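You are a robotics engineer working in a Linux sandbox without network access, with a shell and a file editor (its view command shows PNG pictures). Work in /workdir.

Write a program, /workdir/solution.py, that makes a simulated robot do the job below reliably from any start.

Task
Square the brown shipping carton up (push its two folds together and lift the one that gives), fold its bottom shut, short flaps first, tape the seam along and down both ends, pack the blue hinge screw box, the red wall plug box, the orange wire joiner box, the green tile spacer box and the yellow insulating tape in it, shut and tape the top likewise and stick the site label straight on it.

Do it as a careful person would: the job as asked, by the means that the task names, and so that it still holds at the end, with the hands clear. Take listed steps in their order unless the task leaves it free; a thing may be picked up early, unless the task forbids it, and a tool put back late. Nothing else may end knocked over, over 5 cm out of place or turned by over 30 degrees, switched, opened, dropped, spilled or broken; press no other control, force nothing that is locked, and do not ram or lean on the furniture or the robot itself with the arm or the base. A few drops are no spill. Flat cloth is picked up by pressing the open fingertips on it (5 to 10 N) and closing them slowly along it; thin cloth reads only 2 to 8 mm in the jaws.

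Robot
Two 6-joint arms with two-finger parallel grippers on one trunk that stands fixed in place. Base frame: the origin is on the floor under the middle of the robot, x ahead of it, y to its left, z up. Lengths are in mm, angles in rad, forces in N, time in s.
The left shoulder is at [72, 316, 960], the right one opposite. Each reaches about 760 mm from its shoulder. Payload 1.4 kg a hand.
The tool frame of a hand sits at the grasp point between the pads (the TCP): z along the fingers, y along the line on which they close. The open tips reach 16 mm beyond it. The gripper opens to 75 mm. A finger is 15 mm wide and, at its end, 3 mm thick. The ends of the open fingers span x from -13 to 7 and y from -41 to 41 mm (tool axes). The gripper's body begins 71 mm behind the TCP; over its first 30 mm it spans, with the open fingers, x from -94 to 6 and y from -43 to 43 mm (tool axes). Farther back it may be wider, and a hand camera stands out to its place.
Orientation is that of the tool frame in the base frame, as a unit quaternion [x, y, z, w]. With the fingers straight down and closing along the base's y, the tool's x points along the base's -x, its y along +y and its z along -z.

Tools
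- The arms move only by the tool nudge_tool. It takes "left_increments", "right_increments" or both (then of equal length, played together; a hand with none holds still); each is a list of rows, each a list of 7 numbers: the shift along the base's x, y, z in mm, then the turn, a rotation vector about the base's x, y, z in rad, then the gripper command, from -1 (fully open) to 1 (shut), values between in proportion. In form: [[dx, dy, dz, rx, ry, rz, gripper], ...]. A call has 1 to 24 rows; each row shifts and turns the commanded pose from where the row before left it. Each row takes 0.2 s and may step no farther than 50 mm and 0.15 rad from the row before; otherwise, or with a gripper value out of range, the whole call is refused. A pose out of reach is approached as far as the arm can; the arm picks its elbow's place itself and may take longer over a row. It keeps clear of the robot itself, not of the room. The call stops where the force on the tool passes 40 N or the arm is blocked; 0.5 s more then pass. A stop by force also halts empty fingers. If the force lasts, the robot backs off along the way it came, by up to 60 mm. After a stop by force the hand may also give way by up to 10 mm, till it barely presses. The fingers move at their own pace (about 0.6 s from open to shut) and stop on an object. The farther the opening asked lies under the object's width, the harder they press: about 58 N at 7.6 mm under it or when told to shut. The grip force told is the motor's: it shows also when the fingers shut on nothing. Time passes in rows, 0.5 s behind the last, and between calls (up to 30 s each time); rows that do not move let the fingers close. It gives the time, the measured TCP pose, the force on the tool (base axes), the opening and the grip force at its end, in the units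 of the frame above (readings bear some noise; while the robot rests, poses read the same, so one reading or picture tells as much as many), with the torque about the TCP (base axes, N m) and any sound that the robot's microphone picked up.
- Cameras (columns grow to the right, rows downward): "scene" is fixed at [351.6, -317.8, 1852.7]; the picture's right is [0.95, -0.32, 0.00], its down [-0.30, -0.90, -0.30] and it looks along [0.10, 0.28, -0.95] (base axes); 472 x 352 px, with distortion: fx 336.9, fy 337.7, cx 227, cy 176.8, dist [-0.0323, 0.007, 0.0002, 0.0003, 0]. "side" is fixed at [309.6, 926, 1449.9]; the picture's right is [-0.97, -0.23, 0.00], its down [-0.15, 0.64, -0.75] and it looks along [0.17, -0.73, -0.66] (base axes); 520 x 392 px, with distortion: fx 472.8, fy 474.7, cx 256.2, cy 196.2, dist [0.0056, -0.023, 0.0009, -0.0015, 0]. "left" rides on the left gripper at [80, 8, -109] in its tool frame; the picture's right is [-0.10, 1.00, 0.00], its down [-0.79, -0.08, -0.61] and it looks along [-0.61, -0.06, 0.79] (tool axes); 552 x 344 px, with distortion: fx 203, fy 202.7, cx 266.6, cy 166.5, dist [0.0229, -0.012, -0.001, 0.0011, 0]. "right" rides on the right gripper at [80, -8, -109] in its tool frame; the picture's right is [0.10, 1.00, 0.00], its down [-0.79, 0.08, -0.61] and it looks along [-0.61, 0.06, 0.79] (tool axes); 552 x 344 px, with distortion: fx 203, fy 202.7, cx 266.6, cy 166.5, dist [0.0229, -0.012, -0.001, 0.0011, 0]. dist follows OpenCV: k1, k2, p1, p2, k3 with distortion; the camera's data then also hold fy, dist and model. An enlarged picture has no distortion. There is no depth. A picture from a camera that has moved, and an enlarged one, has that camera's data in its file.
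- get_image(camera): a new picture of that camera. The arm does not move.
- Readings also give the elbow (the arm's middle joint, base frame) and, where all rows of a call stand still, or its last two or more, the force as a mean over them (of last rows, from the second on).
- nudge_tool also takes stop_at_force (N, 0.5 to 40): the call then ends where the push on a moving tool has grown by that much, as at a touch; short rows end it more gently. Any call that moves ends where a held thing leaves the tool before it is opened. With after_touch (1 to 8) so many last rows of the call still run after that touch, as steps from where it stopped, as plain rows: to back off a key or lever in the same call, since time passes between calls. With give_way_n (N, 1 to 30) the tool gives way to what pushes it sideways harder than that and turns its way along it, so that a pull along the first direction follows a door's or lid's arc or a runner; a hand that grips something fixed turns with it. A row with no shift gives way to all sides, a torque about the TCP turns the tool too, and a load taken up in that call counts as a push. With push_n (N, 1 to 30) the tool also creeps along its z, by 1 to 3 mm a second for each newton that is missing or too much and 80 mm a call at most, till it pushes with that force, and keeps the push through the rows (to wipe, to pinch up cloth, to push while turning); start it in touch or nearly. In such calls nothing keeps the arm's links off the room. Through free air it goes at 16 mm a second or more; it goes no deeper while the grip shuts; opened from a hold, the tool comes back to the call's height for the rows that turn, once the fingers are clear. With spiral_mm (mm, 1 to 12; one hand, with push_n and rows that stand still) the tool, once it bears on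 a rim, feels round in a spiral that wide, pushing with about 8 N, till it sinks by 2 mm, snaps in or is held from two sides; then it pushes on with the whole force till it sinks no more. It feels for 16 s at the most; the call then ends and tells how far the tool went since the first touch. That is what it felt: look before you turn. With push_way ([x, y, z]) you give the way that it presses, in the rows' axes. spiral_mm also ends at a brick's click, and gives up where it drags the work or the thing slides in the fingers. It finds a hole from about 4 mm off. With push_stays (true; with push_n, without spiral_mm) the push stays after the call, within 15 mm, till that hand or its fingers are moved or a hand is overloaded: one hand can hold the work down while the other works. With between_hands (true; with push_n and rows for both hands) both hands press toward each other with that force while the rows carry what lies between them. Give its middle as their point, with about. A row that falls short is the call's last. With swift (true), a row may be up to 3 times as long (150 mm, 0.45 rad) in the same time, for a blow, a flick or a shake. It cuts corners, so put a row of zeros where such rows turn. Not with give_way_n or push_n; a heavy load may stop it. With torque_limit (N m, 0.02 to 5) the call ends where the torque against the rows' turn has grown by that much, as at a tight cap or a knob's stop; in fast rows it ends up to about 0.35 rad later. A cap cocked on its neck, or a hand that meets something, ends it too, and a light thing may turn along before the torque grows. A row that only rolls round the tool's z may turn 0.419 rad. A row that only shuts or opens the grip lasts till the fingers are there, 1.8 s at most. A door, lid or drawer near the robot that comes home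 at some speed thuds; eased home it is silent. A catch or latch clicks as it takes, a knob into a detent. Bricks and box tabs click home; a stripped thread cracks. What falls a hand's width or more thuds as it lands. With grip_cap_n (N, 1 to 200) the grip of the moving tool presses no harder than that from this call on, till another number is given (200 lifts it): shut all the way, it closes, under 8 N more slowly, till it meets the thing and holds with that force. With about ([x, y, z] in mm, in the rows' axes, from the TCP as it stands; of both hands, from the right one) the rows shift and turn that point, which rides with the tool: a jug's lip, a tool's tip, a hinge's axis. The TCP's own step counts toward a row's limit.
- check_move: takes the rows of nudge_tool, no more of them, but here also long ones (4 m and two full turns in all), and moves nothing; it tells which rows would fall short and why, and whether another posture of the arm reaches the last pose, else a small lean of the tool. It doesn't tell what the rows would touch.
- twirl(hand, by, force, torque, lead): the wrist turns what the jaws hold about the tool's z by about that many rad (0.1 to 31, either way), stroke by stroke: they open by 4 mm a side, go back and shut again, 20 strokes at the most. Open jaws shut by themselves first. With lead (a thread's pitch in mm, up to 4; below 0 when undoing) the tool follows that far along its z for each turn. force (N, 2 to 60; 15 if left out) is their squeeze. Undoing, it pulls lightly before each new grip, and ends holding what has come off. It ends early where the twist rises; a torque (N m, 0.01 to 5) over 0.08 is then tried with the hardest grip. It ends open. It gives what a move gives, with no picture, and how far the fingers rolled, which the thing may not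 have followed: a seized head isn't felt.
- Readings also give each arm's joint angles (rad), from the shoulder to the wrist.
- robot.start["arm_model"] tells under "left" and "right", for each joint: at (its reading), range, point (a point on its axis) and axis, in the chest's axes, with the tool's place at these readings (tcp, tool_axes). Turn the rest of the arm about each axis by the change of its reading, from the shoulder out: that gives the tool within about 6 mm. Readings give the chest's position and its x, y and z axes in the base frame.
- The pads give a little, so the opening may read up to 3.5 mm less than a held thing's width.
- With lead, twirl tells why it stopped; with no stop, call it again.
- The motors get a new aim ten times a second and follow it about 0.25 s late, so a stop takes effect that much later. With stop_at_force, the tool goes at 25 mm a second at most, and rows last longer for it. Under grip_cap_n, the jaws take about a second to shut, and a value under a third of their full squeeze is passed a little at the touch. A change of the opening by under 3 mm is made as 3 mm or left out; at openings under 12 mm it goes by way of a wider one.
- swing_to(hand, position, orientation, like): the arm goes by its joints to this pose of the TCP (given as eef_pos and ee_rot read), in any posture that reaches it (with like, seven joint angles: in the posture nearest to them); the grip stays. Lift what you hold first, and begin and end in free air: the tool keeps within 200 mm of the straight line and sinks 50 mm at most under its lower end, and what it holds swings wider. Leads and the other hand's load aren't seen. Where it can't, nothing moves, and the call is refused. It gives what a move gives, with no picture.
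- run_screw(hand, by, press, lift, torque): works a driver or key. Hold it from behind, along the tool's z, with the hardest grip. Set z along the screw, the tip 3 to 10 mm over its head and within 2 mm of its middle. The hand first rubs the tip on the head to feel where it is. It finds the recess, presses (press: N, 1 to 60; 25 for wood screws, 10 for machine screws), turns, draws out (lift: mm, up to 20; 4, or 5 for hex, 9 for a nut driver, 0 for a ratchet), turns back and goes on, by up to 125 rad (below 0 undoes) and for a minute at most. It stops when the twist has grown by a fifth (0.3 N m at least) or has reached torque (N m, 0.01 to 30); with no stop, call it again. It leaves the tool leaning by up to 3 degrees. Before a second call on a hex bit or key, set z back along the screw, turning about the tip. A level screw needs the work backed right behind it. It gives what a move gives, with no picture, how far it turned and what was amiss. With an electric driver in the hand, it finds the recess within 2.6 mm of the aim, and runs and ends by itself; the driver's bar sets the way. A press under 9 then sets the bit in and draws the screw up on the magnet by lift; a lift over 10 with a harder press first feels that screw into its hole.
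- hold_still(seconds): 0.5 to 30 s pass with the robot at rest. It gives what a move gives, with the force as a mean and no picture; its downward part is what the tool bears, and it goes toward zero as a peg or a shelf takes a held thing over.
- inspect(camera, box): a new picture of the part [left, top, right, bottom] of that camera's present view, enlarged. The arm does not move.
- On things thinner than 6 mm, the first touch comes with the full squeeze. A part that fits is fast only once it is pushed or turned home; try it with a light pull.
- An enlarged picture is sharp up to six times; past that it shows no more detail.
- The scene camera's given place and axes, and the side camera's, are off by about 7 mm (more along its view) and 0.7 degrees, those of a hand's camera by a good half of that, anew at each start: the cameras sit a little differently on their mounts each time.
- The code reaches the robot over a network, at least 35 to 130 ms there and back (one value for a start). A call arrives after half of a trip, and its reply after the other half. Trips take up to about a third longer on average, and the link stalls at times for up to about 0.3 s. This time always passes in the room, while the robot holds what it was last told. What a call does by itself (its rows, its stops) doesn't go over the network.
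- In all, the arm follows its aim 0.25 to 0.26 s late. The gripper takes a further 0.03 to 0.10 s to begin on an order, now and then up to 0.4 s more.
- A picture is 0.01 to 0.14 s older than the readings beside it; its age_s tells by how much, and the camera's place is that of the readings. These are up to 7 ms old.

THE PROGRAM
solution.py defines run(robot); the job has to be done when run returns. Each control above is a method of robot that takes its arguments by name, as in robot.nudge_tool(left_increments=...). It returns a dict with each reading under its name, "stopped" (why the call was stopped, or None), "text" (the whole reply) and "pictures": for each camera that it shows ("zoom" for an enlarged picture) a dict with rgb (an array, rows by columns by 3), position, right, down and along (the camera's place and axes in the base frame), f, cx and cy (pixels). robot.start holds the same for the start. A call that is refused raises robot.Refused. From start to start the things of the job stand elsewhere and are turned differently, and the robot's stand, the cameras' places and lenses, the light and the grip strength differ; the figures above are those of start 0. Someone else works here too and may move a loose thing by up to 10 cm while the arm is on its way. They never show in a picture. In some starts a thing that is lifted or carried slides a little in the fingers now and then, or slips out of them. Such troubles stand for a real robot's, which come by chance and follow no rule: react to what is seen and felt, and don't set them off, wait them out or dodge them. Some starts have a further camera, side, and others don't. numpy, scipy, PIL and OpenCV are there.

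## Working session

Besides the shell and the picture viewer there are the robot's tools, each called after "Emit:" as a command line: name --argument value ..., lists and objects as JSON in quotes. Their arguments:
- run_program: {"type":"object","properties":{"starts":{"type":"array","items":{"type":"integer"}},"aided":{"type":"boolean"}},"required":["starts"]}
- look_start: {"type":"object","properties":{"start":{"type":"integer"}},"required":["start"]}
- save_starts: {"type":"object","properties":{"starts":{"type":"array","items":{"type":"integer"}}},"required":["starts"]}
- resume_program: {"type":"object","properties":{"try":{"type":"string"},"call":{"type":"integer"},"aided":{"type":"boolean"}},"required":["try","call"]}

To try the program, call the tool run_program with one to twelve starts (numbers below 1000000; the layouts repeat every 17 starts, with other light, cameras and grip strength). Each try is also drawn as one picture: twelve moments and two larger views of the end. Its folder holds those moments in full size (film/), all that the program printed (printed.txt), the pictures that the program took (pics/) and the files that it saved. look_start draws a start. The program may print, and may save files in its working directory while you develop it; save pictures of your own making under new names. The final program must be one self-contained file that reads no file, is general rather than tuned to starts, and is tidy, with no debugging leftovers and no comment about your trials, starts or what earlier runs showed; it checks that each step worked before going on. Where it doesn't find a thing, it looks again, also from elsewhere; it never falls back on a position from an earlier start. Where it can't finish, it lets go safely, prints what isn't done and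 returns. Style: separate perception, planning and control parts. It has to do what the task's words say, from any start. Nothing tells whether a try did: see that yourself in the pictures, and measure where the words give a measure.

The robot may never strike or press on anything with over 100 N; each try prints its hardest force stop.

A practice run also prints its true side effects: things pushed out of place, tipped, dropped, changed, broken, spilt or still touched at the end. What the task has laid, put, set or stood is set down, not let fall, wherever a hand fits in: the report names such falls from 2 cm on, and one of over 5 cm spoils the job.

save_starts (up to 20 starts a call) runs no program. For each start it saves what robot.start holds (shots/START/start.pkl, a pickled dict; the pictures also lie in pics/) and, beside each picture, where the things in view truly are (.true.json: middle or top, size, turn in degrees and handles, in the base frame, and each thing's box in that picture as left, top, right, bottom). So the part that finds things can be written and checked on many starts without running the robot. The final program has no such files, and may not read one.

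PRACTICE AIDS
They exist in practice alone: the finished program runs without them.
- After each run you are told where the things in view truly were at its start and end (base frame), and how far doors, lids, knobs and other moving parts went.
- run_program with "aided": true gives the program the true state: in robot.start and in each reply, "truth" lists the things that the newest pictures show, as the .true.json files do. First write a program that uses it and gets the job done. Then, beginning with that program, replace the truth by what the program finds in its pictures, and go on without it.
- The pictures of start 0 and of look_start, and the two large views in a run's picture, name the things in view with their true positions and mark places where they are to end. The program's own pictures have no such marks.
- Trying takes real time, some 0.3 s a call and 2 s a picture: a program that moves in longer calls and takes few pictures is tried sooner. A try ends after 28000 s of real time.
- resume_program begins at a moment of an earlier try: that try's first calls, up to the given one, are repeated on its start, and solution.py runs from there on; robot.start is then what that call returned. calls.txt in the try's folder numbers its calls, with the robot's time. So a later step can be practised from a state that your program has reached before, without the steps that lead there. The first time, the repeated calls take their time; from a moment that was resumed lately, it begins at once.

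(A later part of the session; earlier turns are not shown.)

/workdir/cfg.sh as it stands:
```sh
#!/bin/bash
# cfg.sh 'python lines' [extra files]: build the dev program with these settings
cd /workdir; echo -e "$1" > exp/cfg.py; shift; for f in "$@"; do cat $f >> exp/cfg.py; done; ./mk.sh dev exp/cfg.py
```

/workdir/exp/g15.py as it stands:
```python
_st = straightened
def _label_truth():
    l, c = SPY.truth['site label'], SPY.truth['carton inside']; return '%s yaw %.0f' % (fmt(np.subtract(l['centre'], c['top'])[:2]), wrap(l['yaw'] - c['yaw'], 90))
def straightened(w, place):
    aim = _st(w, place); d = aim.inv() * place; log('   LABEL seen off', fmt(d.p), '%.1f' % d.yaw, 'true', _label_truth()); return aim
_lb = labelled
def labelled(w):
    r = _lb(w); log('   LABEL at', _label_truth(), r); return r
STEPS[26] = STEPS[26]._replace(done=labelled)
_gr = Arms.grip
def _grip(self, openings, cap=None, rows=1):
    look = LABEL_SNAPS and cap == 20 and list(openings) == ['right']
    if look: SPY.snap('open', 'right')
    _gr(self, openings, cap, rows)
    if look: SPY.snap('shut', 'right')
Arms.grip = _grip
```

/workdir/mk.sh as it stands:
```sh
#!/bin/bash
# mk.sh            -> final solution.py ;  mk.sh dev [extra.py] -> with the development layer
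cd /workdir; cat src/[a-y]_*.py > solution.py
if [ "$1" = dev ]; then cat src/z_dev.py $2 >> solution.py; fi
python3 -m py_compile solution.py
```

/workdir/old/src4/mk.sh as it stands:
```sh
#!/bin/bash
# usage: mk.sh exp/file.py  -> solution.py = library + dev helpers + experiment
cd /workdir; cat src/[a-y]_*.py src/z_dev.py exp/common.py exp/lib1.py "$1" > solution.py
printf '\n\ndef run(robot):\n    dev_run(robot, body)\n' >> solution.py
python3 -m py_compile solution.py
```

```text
truly, parts that move: brown shipping carton right bottom flap turns from 90 (shut) to 0 (open) degrees: -0 at the start, -0 to -0 on the way, 0 at the end; brown shipping carton back bottom flap turns from 90 (shut) to 0 (open) degrees: 0 at the start, 0 to 0.3 on the way, 0.3 at the end; brown shipping carton back wall turns from 90 (shut) to 0 (open) degrees: 178 at the start, 178 to 178 on the way, 178 at the end; brown shipping carton back top flap turns from 90 (shut) to 0 (open) degrees: 0 at the start, 0 to 0.4 on the way, 0.4 at the end; brown shipping carton left top flap turns from 90 (shut) to 0 (open) degrees: 0 at the start, 0 to 0.3 on the way, 0.3 at the end; brown shipping carton left wall turns from 90 (shut) to 0 (open) degrees: 2 at the start, 2 to 2 on the way, 2 at the end; brown shipping carton front top flap turns from 90 (shut) to 0 (open) degrees: 0 at the start, 0 to 0 on the way, 0 at the end; brown shipping carton left bottom flap turns from 90 (shut) to 0 (open) degrees: 0 at the start, 0 to 0.4 on the way, 0.4 at the end
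Gave up at squaring the carton up: the right hand does not reach there.
Not done: squaring the carton up; standing it bottom up; setting the carton in place; folding the bottom's left flap; folding the bottom's right flap; folding the bottom's long flaps; taping the bottom; laying it down; standing it upright; packing the blue hinge screw box; packing the red wall plug box; packing the orange wire joiner box; packing the green tile spacer box; packing the yellow insulating tape; folding the top's left flap; folding the top's right flap; folding the top's long flaps; taping the top; sticking the label on; laying the tape gun in its place.

start 100: the program ran to its end; ended at 1155 s after 858 calls; force stops 0; side effects: none; picture: runs/099_start100/film.png
truly, at the start (base frame, mm): brown shipping carton middle [404.0, -20.0, 742.0], turned -103.0 degrees; blue hinge screw box middle [299.0, 359.0, 759.0], turned 53.0 degrees; brown shipping carton inside top [361.0, -10.0, 828.0], turned -103.0 degrees; red wall plug box middle [407.0, 364.0, 760.0], turned -74.0 degrees; orange wire joiner box middle [536.0, 200.0, 758.0], turned 97.0 degrees; green tile spacer box middle [339.0, 230.0, 757.0], turned 58.0 degrees; yellow insulating tape middle [555.0, 367.0, 749.0], turned -28.0 degrees; site label middle [404.0, -553.0, 815.0], turned -109.0 degrees; brown shipping carton back bottom flap middle [276.0, -165.0, 752.0], turned to 0.0 degrees (shut 90.0, open 0.0); brown shipping carton front bottom flap middle [313.0, 1.0, 742.0], turned to 0.0 degrees (shut 90.0, open 0.0); brown shipping carton back wall middle [367.0, -186.0, 752.0], turned to 178.0 degrees (shut 90.0, open 0.0); brown shipping carton left bottom flap middle [324.0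, 34.0, 749.0], turned to 0.0 degrees (shut 90.0, open 0.0); brown shipping carton left wall middle [412.0, 14.0, 749.0], turned to 2.0 degrees (shut 90.0, open 0.0); brown shipping carton back top flap middle [459.0, -206.0, 752.0], turned to 0.0 degrees (shut 90.0, open 0.0); brown shipping carton front top flap middle [496.0, -40.0, 742.0], turned to 0.0 degrees (shut 90.0, open 0.0); brown shipping carton left top flap middle [500.0, -5.0, 749.0], turned to 0.0 degrees (shut 90.0, open 0.0)
truly, at the end (base frame, mm): brown shipping carton middle [515.0, -17.0, 792.0], turned -89.0 degrees; blue hinge screw box middle [480.0, -86.0, 766.0], turned -91.0 degrees; brown shipping carton inside top [429.0, -19.0, 748.0], turned -89.0 degrees; red wall plug box middle [403.0, -86.0, 767.0], turned -89.0 degrees; orange wire joiner box middle [476.0, 7.0, 764.0], turned -94.0 degrees; green tile spacer box middle [395.0, 8.0, 764.0], turned -90.0 degrees; yellow insulating tape middle [443.0, -77.0, 796.0], turned -65.0 degrees; site label middle [387.0, -22.0, 845.0], turned 3.0 degrees; label feeder middle [428.0, -561.0, 777.0], turned -109.0 degrees; red tape gun middle [519.0, -362.0, 769.0], turned 1.0 degrees
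truly, parts that move: brown shipping carton back bottom flap turns from 90 (shut) to 0 (open) degrees: 0 at the start, -14 to 90.3 on the way, 90 at the end; brown shipping carton front bottom flap turns from 90 (shut) to 0 (open) degrees: 0 at the start, -2.4 to 90.3 on the way, 90 at the end; brown shipping carton back wall turns from 90 (shut) to 0 (open) degrees: 178 at the start, 45 to 178 on the way, 90.4 at the end; brown shipping carton left bottom flap turns from 90 (shut) to 0 (open) degrees: 0 at the start, 0 to 120.8 on the way, 89.7 at the end; brown shipping carton left wall turns from 90 (shut) to 0 (open) degrees: 2 at the start, 2 to 90.5 on the way, 89.6 at the end; brown shipping carton back top flap turns from 90 (shut) to 0 (open) degrees: 0 at the start, -1.7 to 90.3 on the way, 90.2 at the end; brown shipping carton front top flap turns from 90 (shut) to 0 (open) degrees: 0 at the start, -8.7 to 90.3 on the way, 90.1 at the end; brown shipping carton left top flap turns from 90 (shut) to 0 (open) degrees: 0 at the start, 0 to 120.7 on the way, 89.9 at the end

start 101: the program ran to its end; ended at 1228 s after 889 calls; force stops 0; side effects: none; picture: runs/099_start101/film.png
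truly, at the start (base frame, mm): brown shipping carton middle [520.0, 50.0, 742.0], turned -90.0 degrees; blue hinge screw box middle [462.0, 410.0, 759.0], turned 132.0 degrees; brown shipping carton inside top [475.0, 50.0, 828.0], turned -90.0 degrees; red wall plug box middle [440.0, 245.0, 760.0], turned -2.0 degrees; orange wire joiner box middle [567.0, 318.0, 758.0], turned 176.0 degrees; green tile spacer box middle [672.0, 232.0, 757.0], turned 41.0 degrees; yellow insulating tape middle [634.0, 423.0, 749.0], turned -103.0 degrees; site label middle [440.0, -465.0, 815.0], turned -90.0 degrees; label feeder middle [466.0, -465.0, 777.0], turned -90.0 degrees; red tape gun middle [544.0, -341.0, 769.0], turned 2.0 degrees; brown shipping carton right bottom flap middle [430.0, -155.0, 745.0], turned to -0.0 degrees (shut 90.0, open 0.0); brown shipping carton back bottom flap middle [426.0, -120.0, 752.0], turned to 0.0 degrees (shut 90.0, open 0.0); brown shipping carton back wall middle [520.0, -120.0, 752.0], turned to 178.0 degrees (shut 90.0, open 0.0)
truly, at the end (base frame, mm): brown shipping carton middle [513.0, -8.0, 792.0], turned -90.0 degrees; blue hinge screw box middle [476.0, -78.0, 766.0], turned 90.0 degrees; brown shipping carton inside top [427.0, -8.0, 748.0], turned -90.0 degrees; red wall plug box middle [399.0, -78.0, 767.0], turned -89.0 degrees; orange wire joiner box middle [475.0, 20.0, 765.0], turned 86.0 degrees; green tile spacer box middle [396.0, 20.0, 764.0], turned -89.0 degrees; yellow insulating tape middle [438.0, -72.0, 796.0], turned -174.0 degrees; site label middle [382.0, -11.0, 845.0], turned 2.0 degrees; label feeder middle [466.0, -465.0, 777.0], turned -90.0 degrees
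truly, parts that move: brown shipping carton right bottom flap turns from 90 (shut) to 0 (open) degrees: -0 at the start, -0 to 122.2 on the way, 89.7 at the end; brown shipping carton back bottom flap turns from 90 (shut) to 0 (open) degrees: 0 at the start, -13.6 to 90.3 on the way, 90 at the end; brown shipping carton back wall turns from 90 (shut) to 0 (open) degrees: 178 at the start, 45 to 178 on the way, 92.3 at the end; brown shipping carton left bottom flap turns from 90 (shut) to 0 (open) degrees: 0 at the start, -0.5 to 111.4 on the way, 89.7 at the end; brown shipping carton left wall turns from 90 (shut) to 0 (open) degrees: 2 at the start, 2 to 89.6 on the way, 87.7 at the end; brown shipping carton front bottom flap turns from 90 (shut) to 0 (open) degrees: 0 at the start, -1.6 to 90.3 on the way, 90 at the end; brown shipping carton left top flap turns from 90 (shut) to 0 (open) degrees: 0 at the start, 0 to 121.8 on the way, 89.9 at the end; brown shipping carton front top flap turns from 90 (shut) to 0 (open) degrees: 0 at the start, -9.3 to 90.3 on the way, 90.1 at the end
```

```bash
cd /workdir; ls runs/099_start99 | head; head -5 runs/099_start99/calls.txt | cut -c1-200; wc -l runs/099_start99/calls.txt; ls runs/099_start99/pics | wc -l
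```

```text
calls.txt
film
film.png
pics
printed.txt
solution.py
1 0.1 s check_move
2 0.8 s nudge_tool
3 1.0 s check_move
4 4.0 s nudge_tool
5 4.1 s check_move
501 runs/099_start99/calls.txt
136
```

View /workdir/runs/099_start99/film.png

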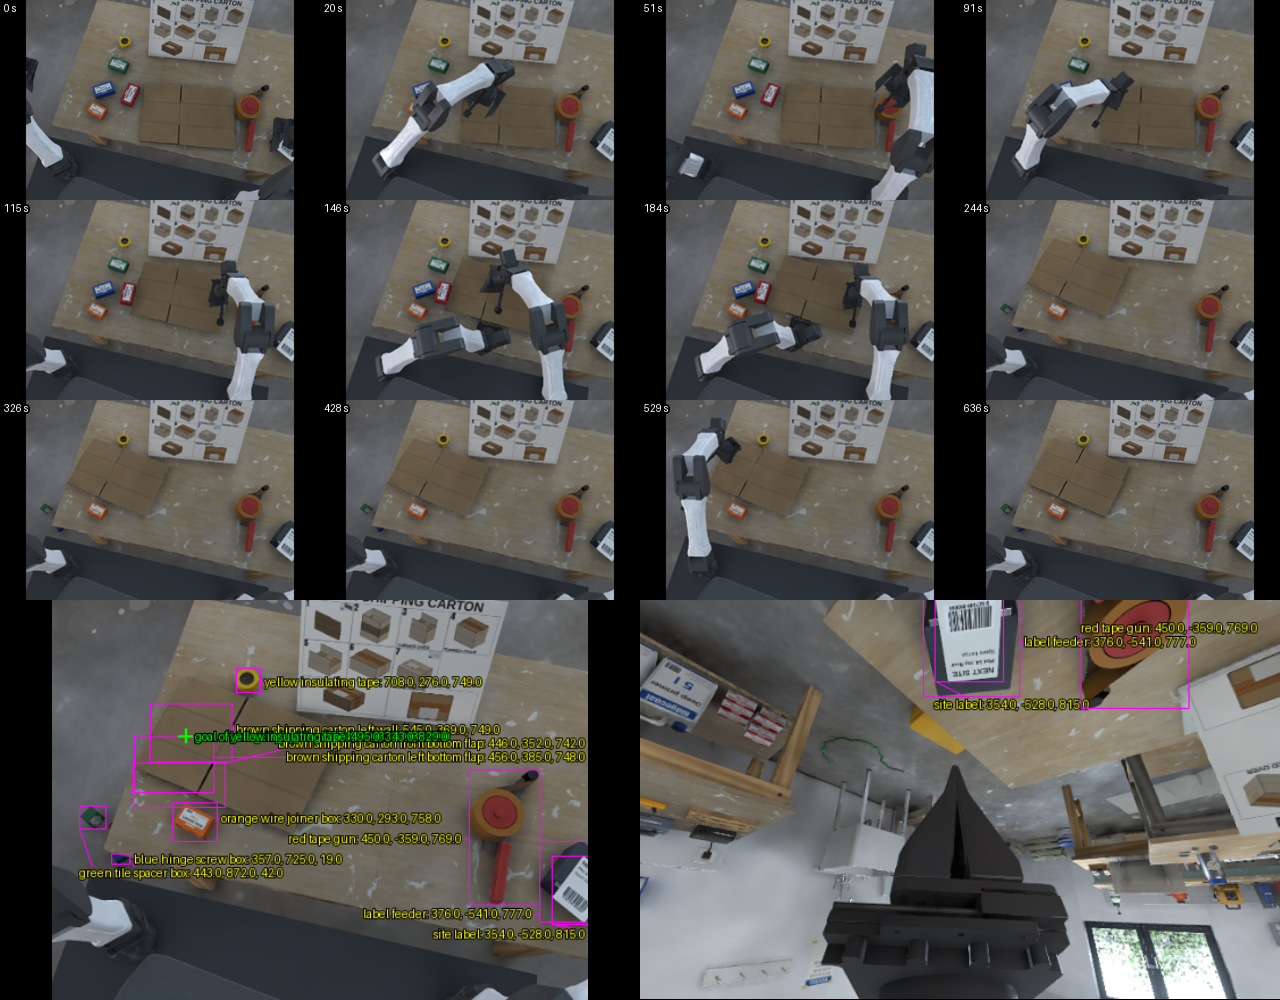

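```bash
cd /workdir && ./cfg.sh "INJECT=lambda w: False\nLABEL_SNAPS=False" exp/g13.py exp/g15.py && tail -3 solution.py | cut -c1-80
```

```text
    _gr(self, openings, cap, rows)
    if look: SPY.snap('shut', 'right')
Arms.grip = _grip
```

Emit:
run_program --starts '[99,92,98,90]' --aided true

```text
start 99: the program ran to its end; ended at 1127 s after 846 calls; force stops 0; side effects: none; picture: runs/100_start99/film.png
truly, at the start (base frame, mm): brown shipping carton middle [393.0, -15.0, 742.0], turned -82.0 degrees; blue hinge screw box middle [431.0, 293.0, 759.0], turned 123.0 degrees; brown shipping carton inside top [349.0, -21.0, 828.0], turned -82.0 degrees; red wall plug box middle [434.0, 170.0, 760.0], turned -9.0 degrees; orange wire joiner box middle [330.0, 293.0, 758.0], turned 76.0 degrees; green tile spacer box middle [567.0, 261.0, 757.0], turned -98.0 degrees; yellow insulating tape middle [699.0, 267.0, 749.0], turned 84.0 degrees; site label middle [354.0, -528.0, 815.0], turned -120.0 degrees; label feeder middle [376.0, -541.0, 777.0], turned -120.0 degrees; red tape gun middle [450.0, -359.0, 769.0], turned -2.0 degrees; brown shipping carton right bottom flap middle [332.0, -230.0, 745.0], turned to -0.0 degrees (shut 90.0, open 0.0); brown shipping carton back bottom flap middle [324.0, -196.0, 752.0], turned to 0.0 degrees (shut 90.0, open 0.0); brown shipping carton back wall middle [417.0, -183.0, 752.0], turned to 178.0 degrees (shut 90.0, open 0.0); brown shipping carton back top flap middle [509.0, -170.0, 752.0], turned to 0.0 degrees (shut 90.0, open 0.0)
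truly, at the end (base frame, mm): brown shipping carton middle [525.0, -17.0, 792.0], turned -90.0 degrees; blue hinge screw box middle [489.0, -79.0, 766.0], turned 87.0 degrees; brown shipping carton inside top [439.0, -16.0, 748.0], turned -90.0 degrees; red wall plug box middle [413.0, -80.0, 767.0], turned -91.0 degrees; orange wire joiner box middle [486.0, 12.0, 764.0], turned 81.0 degrees; green tile spacer box middle [406.0, 18.0, 764.0], turned -93.0 degrees; yellow insulating tape middle [452.0, -73.0, 796.0], turned 4.0 degrees; site label middle [394.0, -20.0, 846.0], turned 3.0 degrees; label feeder middle [376.0, -541.0, 777.0], turned -120.0 degrees; red tape gun middle [450.0, -366.0, 769.0], turned -2.0 degrees
truly, parts that move: brown shipping carton right bottom flap turns from 90 (shut) to 0 (open) degrees: -0 at the start, -0 to 122.9 on the way, 89.7 at the end; brown shipping carton back bottom flap turns from 90 (shut) to 0 (open) degrees: 0 at the start, -13.3 to 90.3 on the way, 90 at the end; brown shipping carton back wall turns from 90 (shut) to 0 (open) degrees: 178 at the start, 45 to 178 on the way, 89.7 at the end; brown shipping carton back top flap turns from 90 (shut) to 0 (open) degrees: 0 at the start, -1.6 to 90.3 on the way, 90.1 at the end; brown shipping carton left top flap turns from 90 (shut) to 0 (open) degrees: 0 at the start, 0 to 120.3 on the way, 89.8 at the end; brown shipping carton left wall turns from 90 (shut) to 0 (open) degrees: 2 at the start, 2 to 90.3 on the way, 90.3 at the end; brown shipping carton front top flap turns from 90 (shut) to 0 (open) degrees: 0 at the start, -8.9 to 90.3 on the way, 90.1 at the end; brown shipping carton left bottom flap turns from 90 (shut) to 0 (open) degrees: 0 at the start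, -0.6 to 122 on the way, 89.7 at the end
reached the end, cpu 68

start 92: the program ran to its end; ended at 1315 s after 924 calls; force stops 0; side effects: none; picture: runs/100_start92/film.png
truly, at the start (base frame, mm): brown shipping carton middle [463.0, 18.0, 742.0], turned -107.0 degrees; blue hinge screw box middle [353.0, 404.0, 759.0], turned 166.0 degrees; brown shipping carton inside top [421.0, 31.0, 828.0], turned -107.0 degrees; red wall plug box middle [424.0, 232.0, 760.0], turned -176.0 degrees; orange wire joiner box middle [457.0, 330.0, 758.0], turned 107.0 degrees; green tile spacer box middle [617.0, 207.0, 757.0], turned -137.0 degrees; yellow insulating tape middle [557.0, 375.0, 749.0], turned -154.0 degrees; site label middle [349.0, -523.0, 815.0], turned -104.0 degrees; brown shipping carton back bottom flap middle [324.0, -117.0, 752.0], turned to 0.0 degrees (shut 90.0, open 0.0); brown shipping carton back wall middle [413.0, -144.0, 752.0], turned to 178.0 degrees (shut 90.0, open 0.0); brown shipping carton front bottom flap middle [373.0, 46.0, 742.0], turned to 0.0 degrees (shut 90.0, open 0.0); brown shipping carton left bottom flap middle [387.0, 78.0, 749.0], turned to 0.0 degrees (shut 90.0, open 0.0); brown shipping carton back top flap middle [503.0, -172.0, 752.0], turned to 0.0 degrees (shut 90.0, open 0.0); brown shipping carton left wall middle [473.0, 52.0, 749.0], turned to 2.0 degrees (shut 90.0, open 0.0); brown shipping carton front top flap middle [553.0, -9.0, 742.0], turned to 0.0 degrees (shut 90.0, open 0.0); brown shipping carton left top flap middle [559.0, 25.0, 749.0], turned to 0.0 degrees (shut 90.0, open 0.0)
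truly, at the end (base frame, mm): brown shipping carton middle [531.0, -17.0, 792.0], turned -87.0 degrees; blue hinge screw box middle [497.0, -86.0, 766.0], turned 89.0 degrees; brown shipping carton inside top [444.0, -22.0, 748.0], turned -87.0 degrees; red wall plug box middle [421.0, -85.0, 767.0], turned 92.0 degrees; orange wire joiner box middle [484.0, 10.0, 764.0], turned 87.0 degrees; green tile spacer box middle [406.0, 9.0, 764.0], turned 88.0 degrees; yellow insulating tape middle [460.0, -85.0, 796.0], turned 169.0 degrees; site label middle [404.0, -22.0, 845.0], turned 3.0 degrees; label feeder middle [374.0, -529.0, 777.0], turned -104.0 degrees; red tape gun middle [493.0, -367.0, 769.0], turned -5.0 degrees
truly, parts that move: brown shipping carton back bottom flap turns from 90 (shut) to 0 (open) degrees: 0 at the start, -12.7 to 90.3 on the way, 90 at the end; brown shipping carton back wall turns from 90 (shut) to 0 (open) degrees: 178 at the start, 45 to 178 on the way, 88.1 at the end; brown shipping carton front bottom flap turns from 90 (shut) to 0 (open) degrees: 0 at the start, -2.2 to 90.3 on the way, 90 at the end; brown shipping carton left bottom flap turns from 90 (shut) to 0 (open) degrees: 0 at the start, 0 to 121.1 on the way, 89.7 at the end; brown shipping carton back top flap turns from 90 (shut) to 0 (open) degrees: 0 at the start, -3.2 to 90.3 on the way, 90.2 at the end; brown shipping carton left wall turns from 90 (shut) to 0 (open) degrees: 2 at the start, 2 to 92 on the way, 91.9 at the end; brown shipping carton front top flap turns from 90 (shut) to 0 (open) degrees: 0 at the start, -9 to 90.3 on the way, 90.1 at the end; brown shipping carton left top flap turns from 90 (shut) to 0 (open) degrees: 0 at the start, 0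 to 118.8 on the way, 90 at the end
reached the end, cpu 127

start 98: the program ran to its end; ended at 1184 s after 870 calls; force stops 0; side effects: none; picture: runs/100_start98/film.png
truly, at the start (base frame, mm): brown shipping carton middle [370.0, 0.0, 742.0], turned -90.0 degrees; blue hinge screw box middle [246.0, 322.0, 759.0], turned -175.0 degrees; brown shipping carton inside top [325.0, 0.0, 828.0], turned -90.0 degrees; red wall plug box middle [274.0, 216.0, 760.0], turned -159.0 degrees; orange wire joiner box middle [346.0, 375.0, 758.0], turned 93.0 degrees; green tile spacer box middle [393.0, 260.0, 757.0], turned -102.0 degrees; yellow insulating tape middle [517.0, 308.0, 749.0], turned -164.0 degrees; site label middle [290.0, -515.0, 815.0], turned -90.0 degrees; label feeder middle [316.0, -515.0, 777.0], turned -90.0 degrees; red tape gun middle [394.0, -391.0, 769.0], turned 2.0 degrees; brown shipping carton right bottom flap middle [280.0, -205.0, 745.0], turned to -0.0 degrees (shut 90.0, open 0.0); brown shipping carton left wall middle [370.0, 35.0, 749.0], turned to 2.0 degrees (shut 90.0, open 0.0); brown shipping carton right wall middle [370.0, -205.0, 745.0], turned to 2.0 degrees (shut 90.0, open 0.0); brown shipping carton left bottom flap middle [280.0, 35.0, 749.0], turned to 0.0 degrees (shut 90.0, open 0.0); brown shipping carton back bottom flap middle [276.0, -170.0, 752.0], turned to 0.0 degrees (shut 90.0, open 0.0); brown shipping carton left top flap middle [460.0, 35.0, 749.0], turned to 0.0 degrees (shut 90.0, open 0.0)
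truly, at the end (base frame, mm): brown shipping carton middle [519.0, -12.0, 792.0], turned -88.0 degrees; blue hinge screw box middle [480.0, -78.0, 766.0], turned 90.0 degrees; brown shipping carton inside top [432.0, -15.0, 748.0], turned -88.0 degrees; red wall plug box middle [405.0, -75.0, 767.0], turned 85.0 degrees; orange wire joiner box middle [478.0, 19.0, 765.0], turned 92.0 degrees; green tile spacer box middle [401.0, 27.0, 764.0], turned -90.0 degrees; yellow insulating tape middle [446.0, -72.0, 796.0], turned 131.0 degrees; site label middle [391.0, -16.0, 845.0], turned 1.0 degrees; label feeder middle [316.0, -515.0, 777.0], turned -90.0 degrees; red tape gun middle [398.0, -376.0, 769.0], turned 2.0 degrees
truly, parts that move: brown shipping carton right bottom flap turns from 90 (shut) to 0 (open) degrees: -0 at the start, -0 to 118.6 on the way, 89.7 at the end; brown shipping carton left wall turns from 90 (shut) to 0 (open) degrees: 2 at the start, 2 to 89.7 on the way, 89.7 at the end; brown shipping carton right wall turns from 90 (shut) to 0 (open) degrees: 2 at the start, 2 to 135 on the way, 89.7 at the end; brown shipping carton left bottom flap turns from 90 (shut) to 0 (open) degrees: 0 at the start, -0.1 to 122 on the way, 89.7 at the end; brown shipping carton back bottom flap turns from 90 (shut) to 0 (open) degrees: 0 at the start, -13.1 to 90.3 on the way, 90 at the end; brown shipping carton left top flap turns from 90 (shut) to 0 (open) degrees: 0 at the start, 0 to 121.2 on the way, 89.8 at the end; brown shipping carton back wall turns from 90 (shut) to 0 (open) degrees: 178 at the start, 45 to 178 on the way, 90.3 at the end; brown shipping carton right top flap turns from 90 (shut) to 0 (open) degrees: -0 at the start, -0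 to 111.5 on the way, 89.8 at the end
reached the end, cpu 71

start 90: the program ran to its end; ended at 1217 s after 908 calls; force stops 0; side effects: none; picture: runs/100_start90/film.png
truly, at the start (base frame, mm): brown shipping carton middle [370.0, 0.0, 742.0], turned -90.0 degrees; blue hinge screw box middle [293.0, 357.0, 759.0], turned 36.0 degrees; brown shipping carton inside top [325.0, 0.0, 828.0], turned -90.0 degrees; red wall plug box middle [255.0, 186.0, 760.0], turned 117.0 degrees; orange wire joiner box middle [459.0, 380.0, 758.0], turned -22.0 degrees; green tile spacer box middle [366.0, 179.0, 757.0], turned -135.0 degrees; yellow insulating tape middle [540.0, 229.0, 749.0], turned -3.0 degrees; site label middle [290.0, -515.0, 815.0], turned -90.0 degrees; label feeder middle [316.0, -515.0, 777.0], turned -90.0 degrees; red tape gun middle [394.0, -391.0, 769.0], turned 2.0 degrees; brown shipping carton left wall middle [370.0, 35.0, 749.0], turned to 2.0 degrees (shut 90.0, open 0.0); brown shipping carton left bottom flap middle [280.0, 35.0, 749.0], turned to 0.0 degrees (shut 90.0, open 0.0); brown shipping carton left top flap middle [460.0, 35.0, 749.0], turned to 0.0 degrees (shut 90.0, open 0.0); brown shipping carton front bottom flap middle [276.0, 0.0, 742.0], turned to 0.0 degrees (shut 90.0, open 0.0); brown shipping carton front top flap middle [464.0, 0.0, 742.0], turned to 0.0 degrees (shut 90.0, open 0.0); brown shipping carton right bottom flap middle [280.0, -205.0, 745.0], turned to -0.0 degrees (shut 90.0, open 0.0)
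truly, at the end (base frame, mm): brown shipping carton middle [526.0, -19.0, 792.0], turned -90.0 degrees; blue hinge screw box middle [488.0, -88.0, 766.0], turned -91.0 degrees; brown shipping carton inside top [440.0, -18.0, 748.0], turned -90.0 degrees; red wall plug box middle [411.0, -87.0, 767.0], turned 92.0 degrees; orange wire joiner box middle [487.0, 9.0, 764.0], turned -97.0 degrees; green tile spacer box middle [412.0, 11.0, 764.0], turned 89.0 degrees; yellow insulating tape middle [450.0, -77.0, 796.0], turned 1.0 degrees; site label middle [391.0, -22.0, 846.0], turned 6.0 degrees; label feeder middle [316.0, -515.0, 777.0], turned -90.0 degrees; red tape gun middle [396.0, -373.0, 769.0], turned 2.0 degrees
truly, parts that move: brown shipping carton left wall turns from 90 (shut) to 0 (open) degrees: 2 at the start, 2 to 89.6 on the way, 89.2 at the end; brown shipping carton left bottom flap turns from 90 (shut) to 0 (open) degrees: 0 at the start, -0.1 to 118.9 on the way, 89.7 at the end; brown shipping carton left top flap turns from 90 (shut) to 0 (open) degrees: 0 at the start, 0 to 118.8 on the way, 89.8 at the end; brown shipping carton front bottom flap turns from 90 (shut) to 0 (open) degrees: 0 at the start, -0.1 to 90.3 on the way, 90 at the end; brown shipping carton front top flap turns from 90 (shut) to 0 (open) degrees: 0 at the start, -9.2 to 90.3 on the way, 90.1 at the end; brown shipping carton right bottom flap turns from 90 (shut) to 0 (open) degrees: -0 at the start, -0 to 118.8 on the way, 89.7 at the end; brown shipping carton right wall turns from 90 (shut) to 0 (open) degrees: 2 at the start, 2 to 135 on the way, 89.2 at the end; brown shipping carton back bottom flap turns from 90 (shut) to 0 (open) degrees: 0 at the start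, -12.8 to 90.3 on the way, 90 at the end
reached the end, cpu 70
```

```bash
cd /workdir && awk '$2>100 && $2<250 && $4!="check_move"{printf "%s@%s%s ", $1,$2,($4=="nudge_tool"?"":":"$4)}' runs/099_start99/calls.txt; echo; ls runs/099_start99/pics | grep png | tr '\n' ' ' | cut -c1-900; ls runs/099_start99/film; echo; grep -A24 "^== 2 " runs/100_start99/log.txt | cut -c1-120
```

```text
75@101.1 77@103.0 79@106.5 81@110.2 82@110.3:inspect 84@114.9 86@119.5 88@121.7 90@124.0 92@124.8 94@125.7 96@126.6 98@127.5 100@129.5 102@132.2 104@134.3 106@136.8 108@142.2 110@145.7 111@150.3:hold_still 113@153.6 115@155.1 117@158.2 119@164.3 121@165.2 122@165.3:inspect 124@169.7 126@174.2 128@176.3 130@178.6 132@179.4 134@180.3 136@181.2 138@182.1 140@184.2 142@187.0 144@189.1 146@191.6 148@197.1 150@200.5 151@205.1:hold_still 153@208.4 155@209.9 157@213.0 159@219.8 161@222.1 162@222.2:inspect 163@223.2:inspect 164@244.1:inspect 165@244.4:inspect 
000_left.png 000_right.png 000_scene.png 000_side.png 008_scene.png 009_zoom.png 010_zoom.png 011_zoom.png 012_zoom.png 013_zoom.png 014_zoom.png 018_left.png 021_left.png 025_left.png 028_left.png 032_left.png 035_left.png 041_left.png 047_right.png 051_right.png 054_right.png 058_right.png 061_right.png 065_right.png 071_right.png 097_zoom.png 144_zoom.png 189_zoom.png 190_zoom.png 191_zoom.png 193_zoom.png 194_zoom.png 205_zoom.png 216_zoom.png 227_zoom.png 237_zoom.png 244_zoom.png 250_zoom.png 261_zoom.png 271_zoom.png 282_zoom.png 292_zoom.png 299_zoom.png 305_zoom.png 315_zoom.png 326_zoom.png 339_zoom.png 349_zoom.png 355_zoom.png 361_zoom.png 372_zoom.png 384_zoom.png 395_zoom.png 405_zoom.png 414_zoom.png 420_zoom.png 430_zoom.png 443_zoom.png 453_zoom.png 466_zoom.png 472_zoom.png 480_zoom.png 490_zoom.png 503_zoom.png 513_zoom.png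 524_zoom.png 532_zoom.png 538_zoom.png 
00_0s.png
01_20s.png
02_51s.png
03_91s.png
04_115s.png
05_146s.png
06_184s.png
07_244s.png
08_326s.png
09_428s.png
10_529s.png
11_636s.png

== 2 squaring the carton up (resume at 81, t=108)
#84 square_up:10 R(456 -185 775) e(3 -0 -0) F(0 -0 0) w0.0
#86 square_up:11 L(332 6 765) e(1 -3 0) F(0 1 0) w0.0
#88 square_up:12 R(448 -187 751) e(-5 -1 -2) F(0 -1 6) w0.0 | L(484 35) y0.0 s-88 (0 0 0 0) tilt2
#90 pin_lower_layer:4 L(331 9 742) e(-3 0 2) F(-2 0 4) w0.0
#92 pin_lower_layer:7 L(333 12 744) e(-1 3 -3) F(1 -2 -2) w0.0
#94 pin_lower_layer:8 L(334 10 747) e(-1 4 -3) F(1 1 -1) w0.0
#96 pin_lower_layer:8 L(335 7 748) e(-0 1 -2) F(-1 1 1) w0.0
#98 pin_lower_layer:8 L(334 9 747) e(0 1 -2) F(1 -0 -1) w0.0
#100 pin_lower_layer:9 L(357 10 749) e(-2 2 0) F(-3 1 1) w0.0 | L(491 34) y-1.0 s-88 (-0 0 -0 0) tilt2
#102 pin_lower_layer:11 L(355 9 745) e(-2 -1 -0) F(-1 0 9) w0.0 | L(491 34) y-1.0 s-88 (-0 0 0 0) tilt2
#104 square_up:14 R(454 -266 754) e(1 0 4) F(0 -0 2) w0.0 | L(491 34) y-2.0 s-88 (-0 0 0 0)
#106 square_up:15 R(453 -256 743) e(-0 -0 2) F(1 -4 2) w0.0 | L(491 34) y-1.0 s-88 (-0 0 0 0)
#108 square_up:21 R(454 -84 896) e(3 -119 58) F(-5 -2 -0) w0.0 | L(491 41) y0.0 s-0 (-0 0 0 0)
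#110 square_up:21 R(455 24 855) e(3 -12 18) F(-3 -9 6) w0.0 | L(491 42) y0.0 s45 (-3 0 2 0) tilt1
#111 wait:1
#113 square_up:23 R(452 -123 886) e(-0 3 -2) F(2 -0 -0) w0.0 | L(491 41) y0.0 s-1 (-0 0 1 0)
#115 square_up:24 L(334 8 783) e(2 -1 -2) F(0 -0 -1) w0.0 R(455 -166 912) e(2 0 -6) F(-1 -0 -1) w0.0
#117 carton:4 R(292 -509 1059) e(3 1 -3) F(2 -0 1) w0.0
#119 carton:4 L(314 490 1048) e(25 -12 -10) F(-1 -0 -1) w0.0
#121 carton:4 L(294 503 1055) e(5 0 -4) F(2 1 0) w0.0
   SEEN L(488 41) y0.0 s-1 (0 0 0 0)  TRUE L(491 41) y0.0 s-1 (-0 0 1 0) fits (1.18 1.06 0.70 0.56) 4 1.18
== 3 standing it bottom up (resume at 121, t=163)
#124 stand_up:4 L(293 503 1055) e(4 1 -4) F(0 1 0) w44.2
#126 stand_up:5 L(369 25 987) e(35 -0 59) F(1 -1 1) w44.2
```

View /workdir/runs/099_start92/film.png

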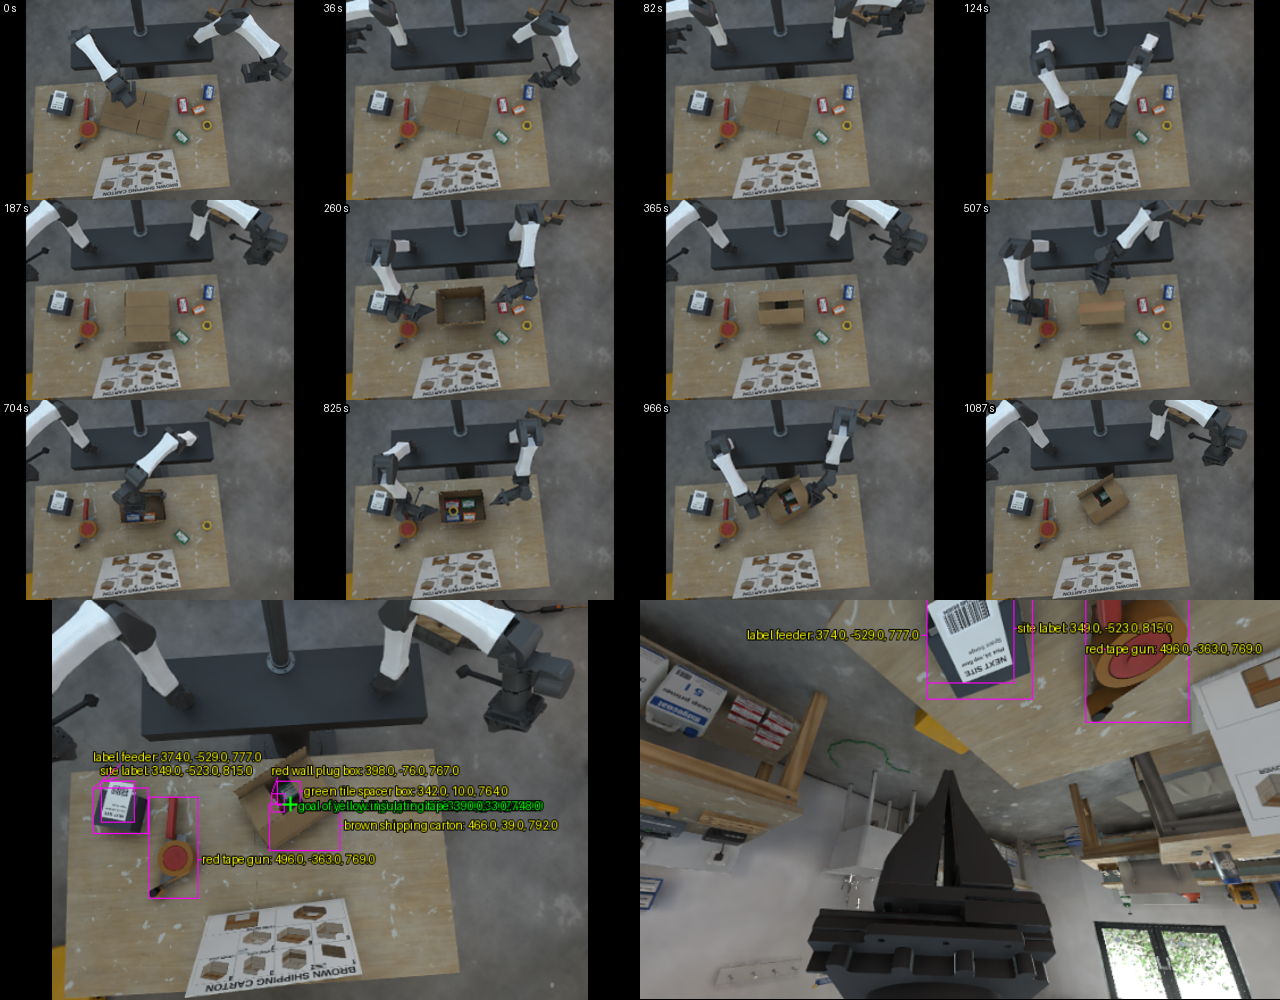

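```bash
cd /workdir; ls runs | tail -20; wc -l src/*; cat runs/099_start92/printed.txt | tail -20; cat runs/099_start99/printed.txt | tail
```

```text
095_start89
096_start85
097_start78
098_start87
099_start100
099_start101
099_start90
099_start91
099_start92
099_start93
099_start94
099_start95
099_start96
099_start97
099_start98
099_start99
100_start90
100_start92
100_start98
100_start99
   173 src/a_geom.py
   126 src/b_robot.py
   143 src/c_things.py
   117 src/d_camera.py
   202 src/e_find.py
   135 src/f_edges.py
   109 src/g_calib.py
    63 src/h_eyes.py
   142 src/j_route.py
   441 src/k_poses.py
   139 src/m_arms.py
   130 src/n_work.py
   736 src/p_steps.py
    58 src/q_run.py
   187 src/z_dev.py
  2901 total
Gave up at folding the top's long flaps: the move was stopped: stopped in row 8 (left hand): the force on the tool passed its limit at 40 N (the readings are from after the stop); the commanded pose is now the measured one.
Not done: folding the top's long flaps; taping the top; sticking the label on; laying the tape gun in its place.
Gave up at squaring the carton up: the right hand does not reach there.
Not done: squaring the carton up; standing it bottom up; setting the carton in place; folding the bottom's left flap; folding the bottom's right flap; folding the bottom's long flaps; taping the bottom; laying it down; standing it upright; packing the blue hinge screw box; packing the red wall plug box; packing the orange wire joiner box; packing the green tile spacer box; packing the yellow insulating tape; folding the top's left flap; folding the top's right flap; folding the top's long flaps; taping the top; sticking the label on; laying the tape gun in its place.
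```

```bash
cd /workdir; grep -n "^def \|^class \|    def " src/p_steps* src/n_work* src/q_run* | cut -c1-150
```

```text
src/p_steps.py:9:def find_flat_carton(views):
src/p_steps.py:15:def look_round(w):
src/p_steps.py:45:def things_found(w):
src/p_steps.py:52:def slide_flat_carton(w):
src/p_steps.py:66:def flat_carton_placed(w):
src/p_steps.py:73:def pin_lower_layer(w, carton, press):
src/p_steps.py:92:def square_up(w):
src/p_steps.py:120:def squared(w):
src/p_steps.py:124:def stand_up(w):
src/p_steps.py:142:def standing(w):
src/p_steps.py:146:def carry_by_short_flaps(w, carton, target):
src/p_steps.py:160:def take_by_end_walls(w, K, x, z, press, turned=False):
src/p_steps.py:168:def pliable(carton):
src/p_steps.py:173:def put_on_site(w, site=SITE):
src/p_steps.py:188:def on_site(w):
src/p_steps.py:197:def swing_over(w):
src/p_steps.py:214:def swung_over(w):
src/p_steps.py:224:def fold_short_flap(w, hand):
src/p_steps.py:240:def short_flap_folded(w, hand):
src/p_steps.py:244:def fold_long_flaps(w):
src/p_steps.py:284:def long_flaps_folded(w):
src/p_steps.py:294:def note_gun_held(w, held):
src/p_steps.py:299:def measure_gun(w):
src/p_steps.py:309:def survey_gun(w):
src/p_steps.py:333:def sight_gun(w):
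src/p_steps.py:351:def grip_handle(w, grip, opening, force):
src/p_steps.py:363:def carry_gun(w, grip, opening, held, release, lying):
src/p_steps.py:385:def push_gun(w, start, end, lying):
src/p_steps.py:392:def move_gun(w):
src/p_steps.py:404:def gun_ready(w):
src/p_steps.py:414:def take_gun(w):
src/p_steps.py:428:def gun_in_hand(w):
src/p_steps.py:432:def roll(w, K, *stations, step=12.0, **slant):
src/p_steps.py:437:def tape_right_half(w, carton, K, held):
src/p_steps.py:456:def tape_left_half(w, carton, K, held):
src/p_steps.py:479:def put_gun_back(w):
src/p_steps.py:492:def tape_shut(w):
src/p_steps.py:509:def taped(w):
src/p_steps.py:513:    def shown(hand):
src/p_steps.py:525:def note_goods(w, chart, misfit=WELL_SEEN):
src/p_steps.py:537:def search_goods(w, goods):
src/p_steps.py:543:def approach_goods(w, goods, planner):
src/p_steps.py:573:def pick_up(w, goods, plan):
src/p_steps.py:586:def set_down(w, goods, places):
src/p_steps.py:618:def move_goods(w, goods, planner):
src/p_steps.py:626:def pack(w, goods):
src/p_steps.py:639:def packed(w, goods):
src/p_steps.py:654:def sight_label(w):
src/p_steps.py:667:def peel_label(w, place):
src/p_steps.py:686:def straightened(w, place):
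src/p_steps.py:697:def stick_label(w):
src/p_steps.py:715:    def dab(*spots):
src/p_steps.py:729:def labelled(w):
src/n_work.py:13:class Work:
src/n_work.py:16:    def __init__(self, robot):
src/n_work.py:24:    def space(self, hand, boxes=None):
src/n_work.py:28:    def travel(self, hand, goal, boxes=None):
src/n_work.py:35:    def face(self, hand, points, normal=Z):
src/n_work.py:39:    def look(self, hand, points, normal=Z, enlarged=True):
src/n_work.py:43:    def see(self, hand, points, normal=Z):
src/n_work.py:50:    def sweep(self, hand, *known):
src/n_work.py:58:    def search(self, hand, finder, z, *known, area=None):
src/n_work.py:67:    def stand_back(self, posture=READY):
src/n_work.py:72:    def expect(self, *cartons):
src/n_work.py:76:    def suppose(self, carton):
src/n_work.py:80:    def carton(self, stand_back=True):
src/n_work.py:89:    def recover(self):
src/n_work.py:107:    def carry_out(self, step):
src/n_work.py:125:    def try_out(self, step):
src/q_run.py:6:def for_one(name, act, done, which, tries=4):
src/q_run.py:10:def closing(end):
src/q_run.py:32:def let_go(w):
src/q_run.py:34:    def set_goods_down():
src/q_run.py:38:    def set_gun_down():
src/q_run.py:49:def run(robot):
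```

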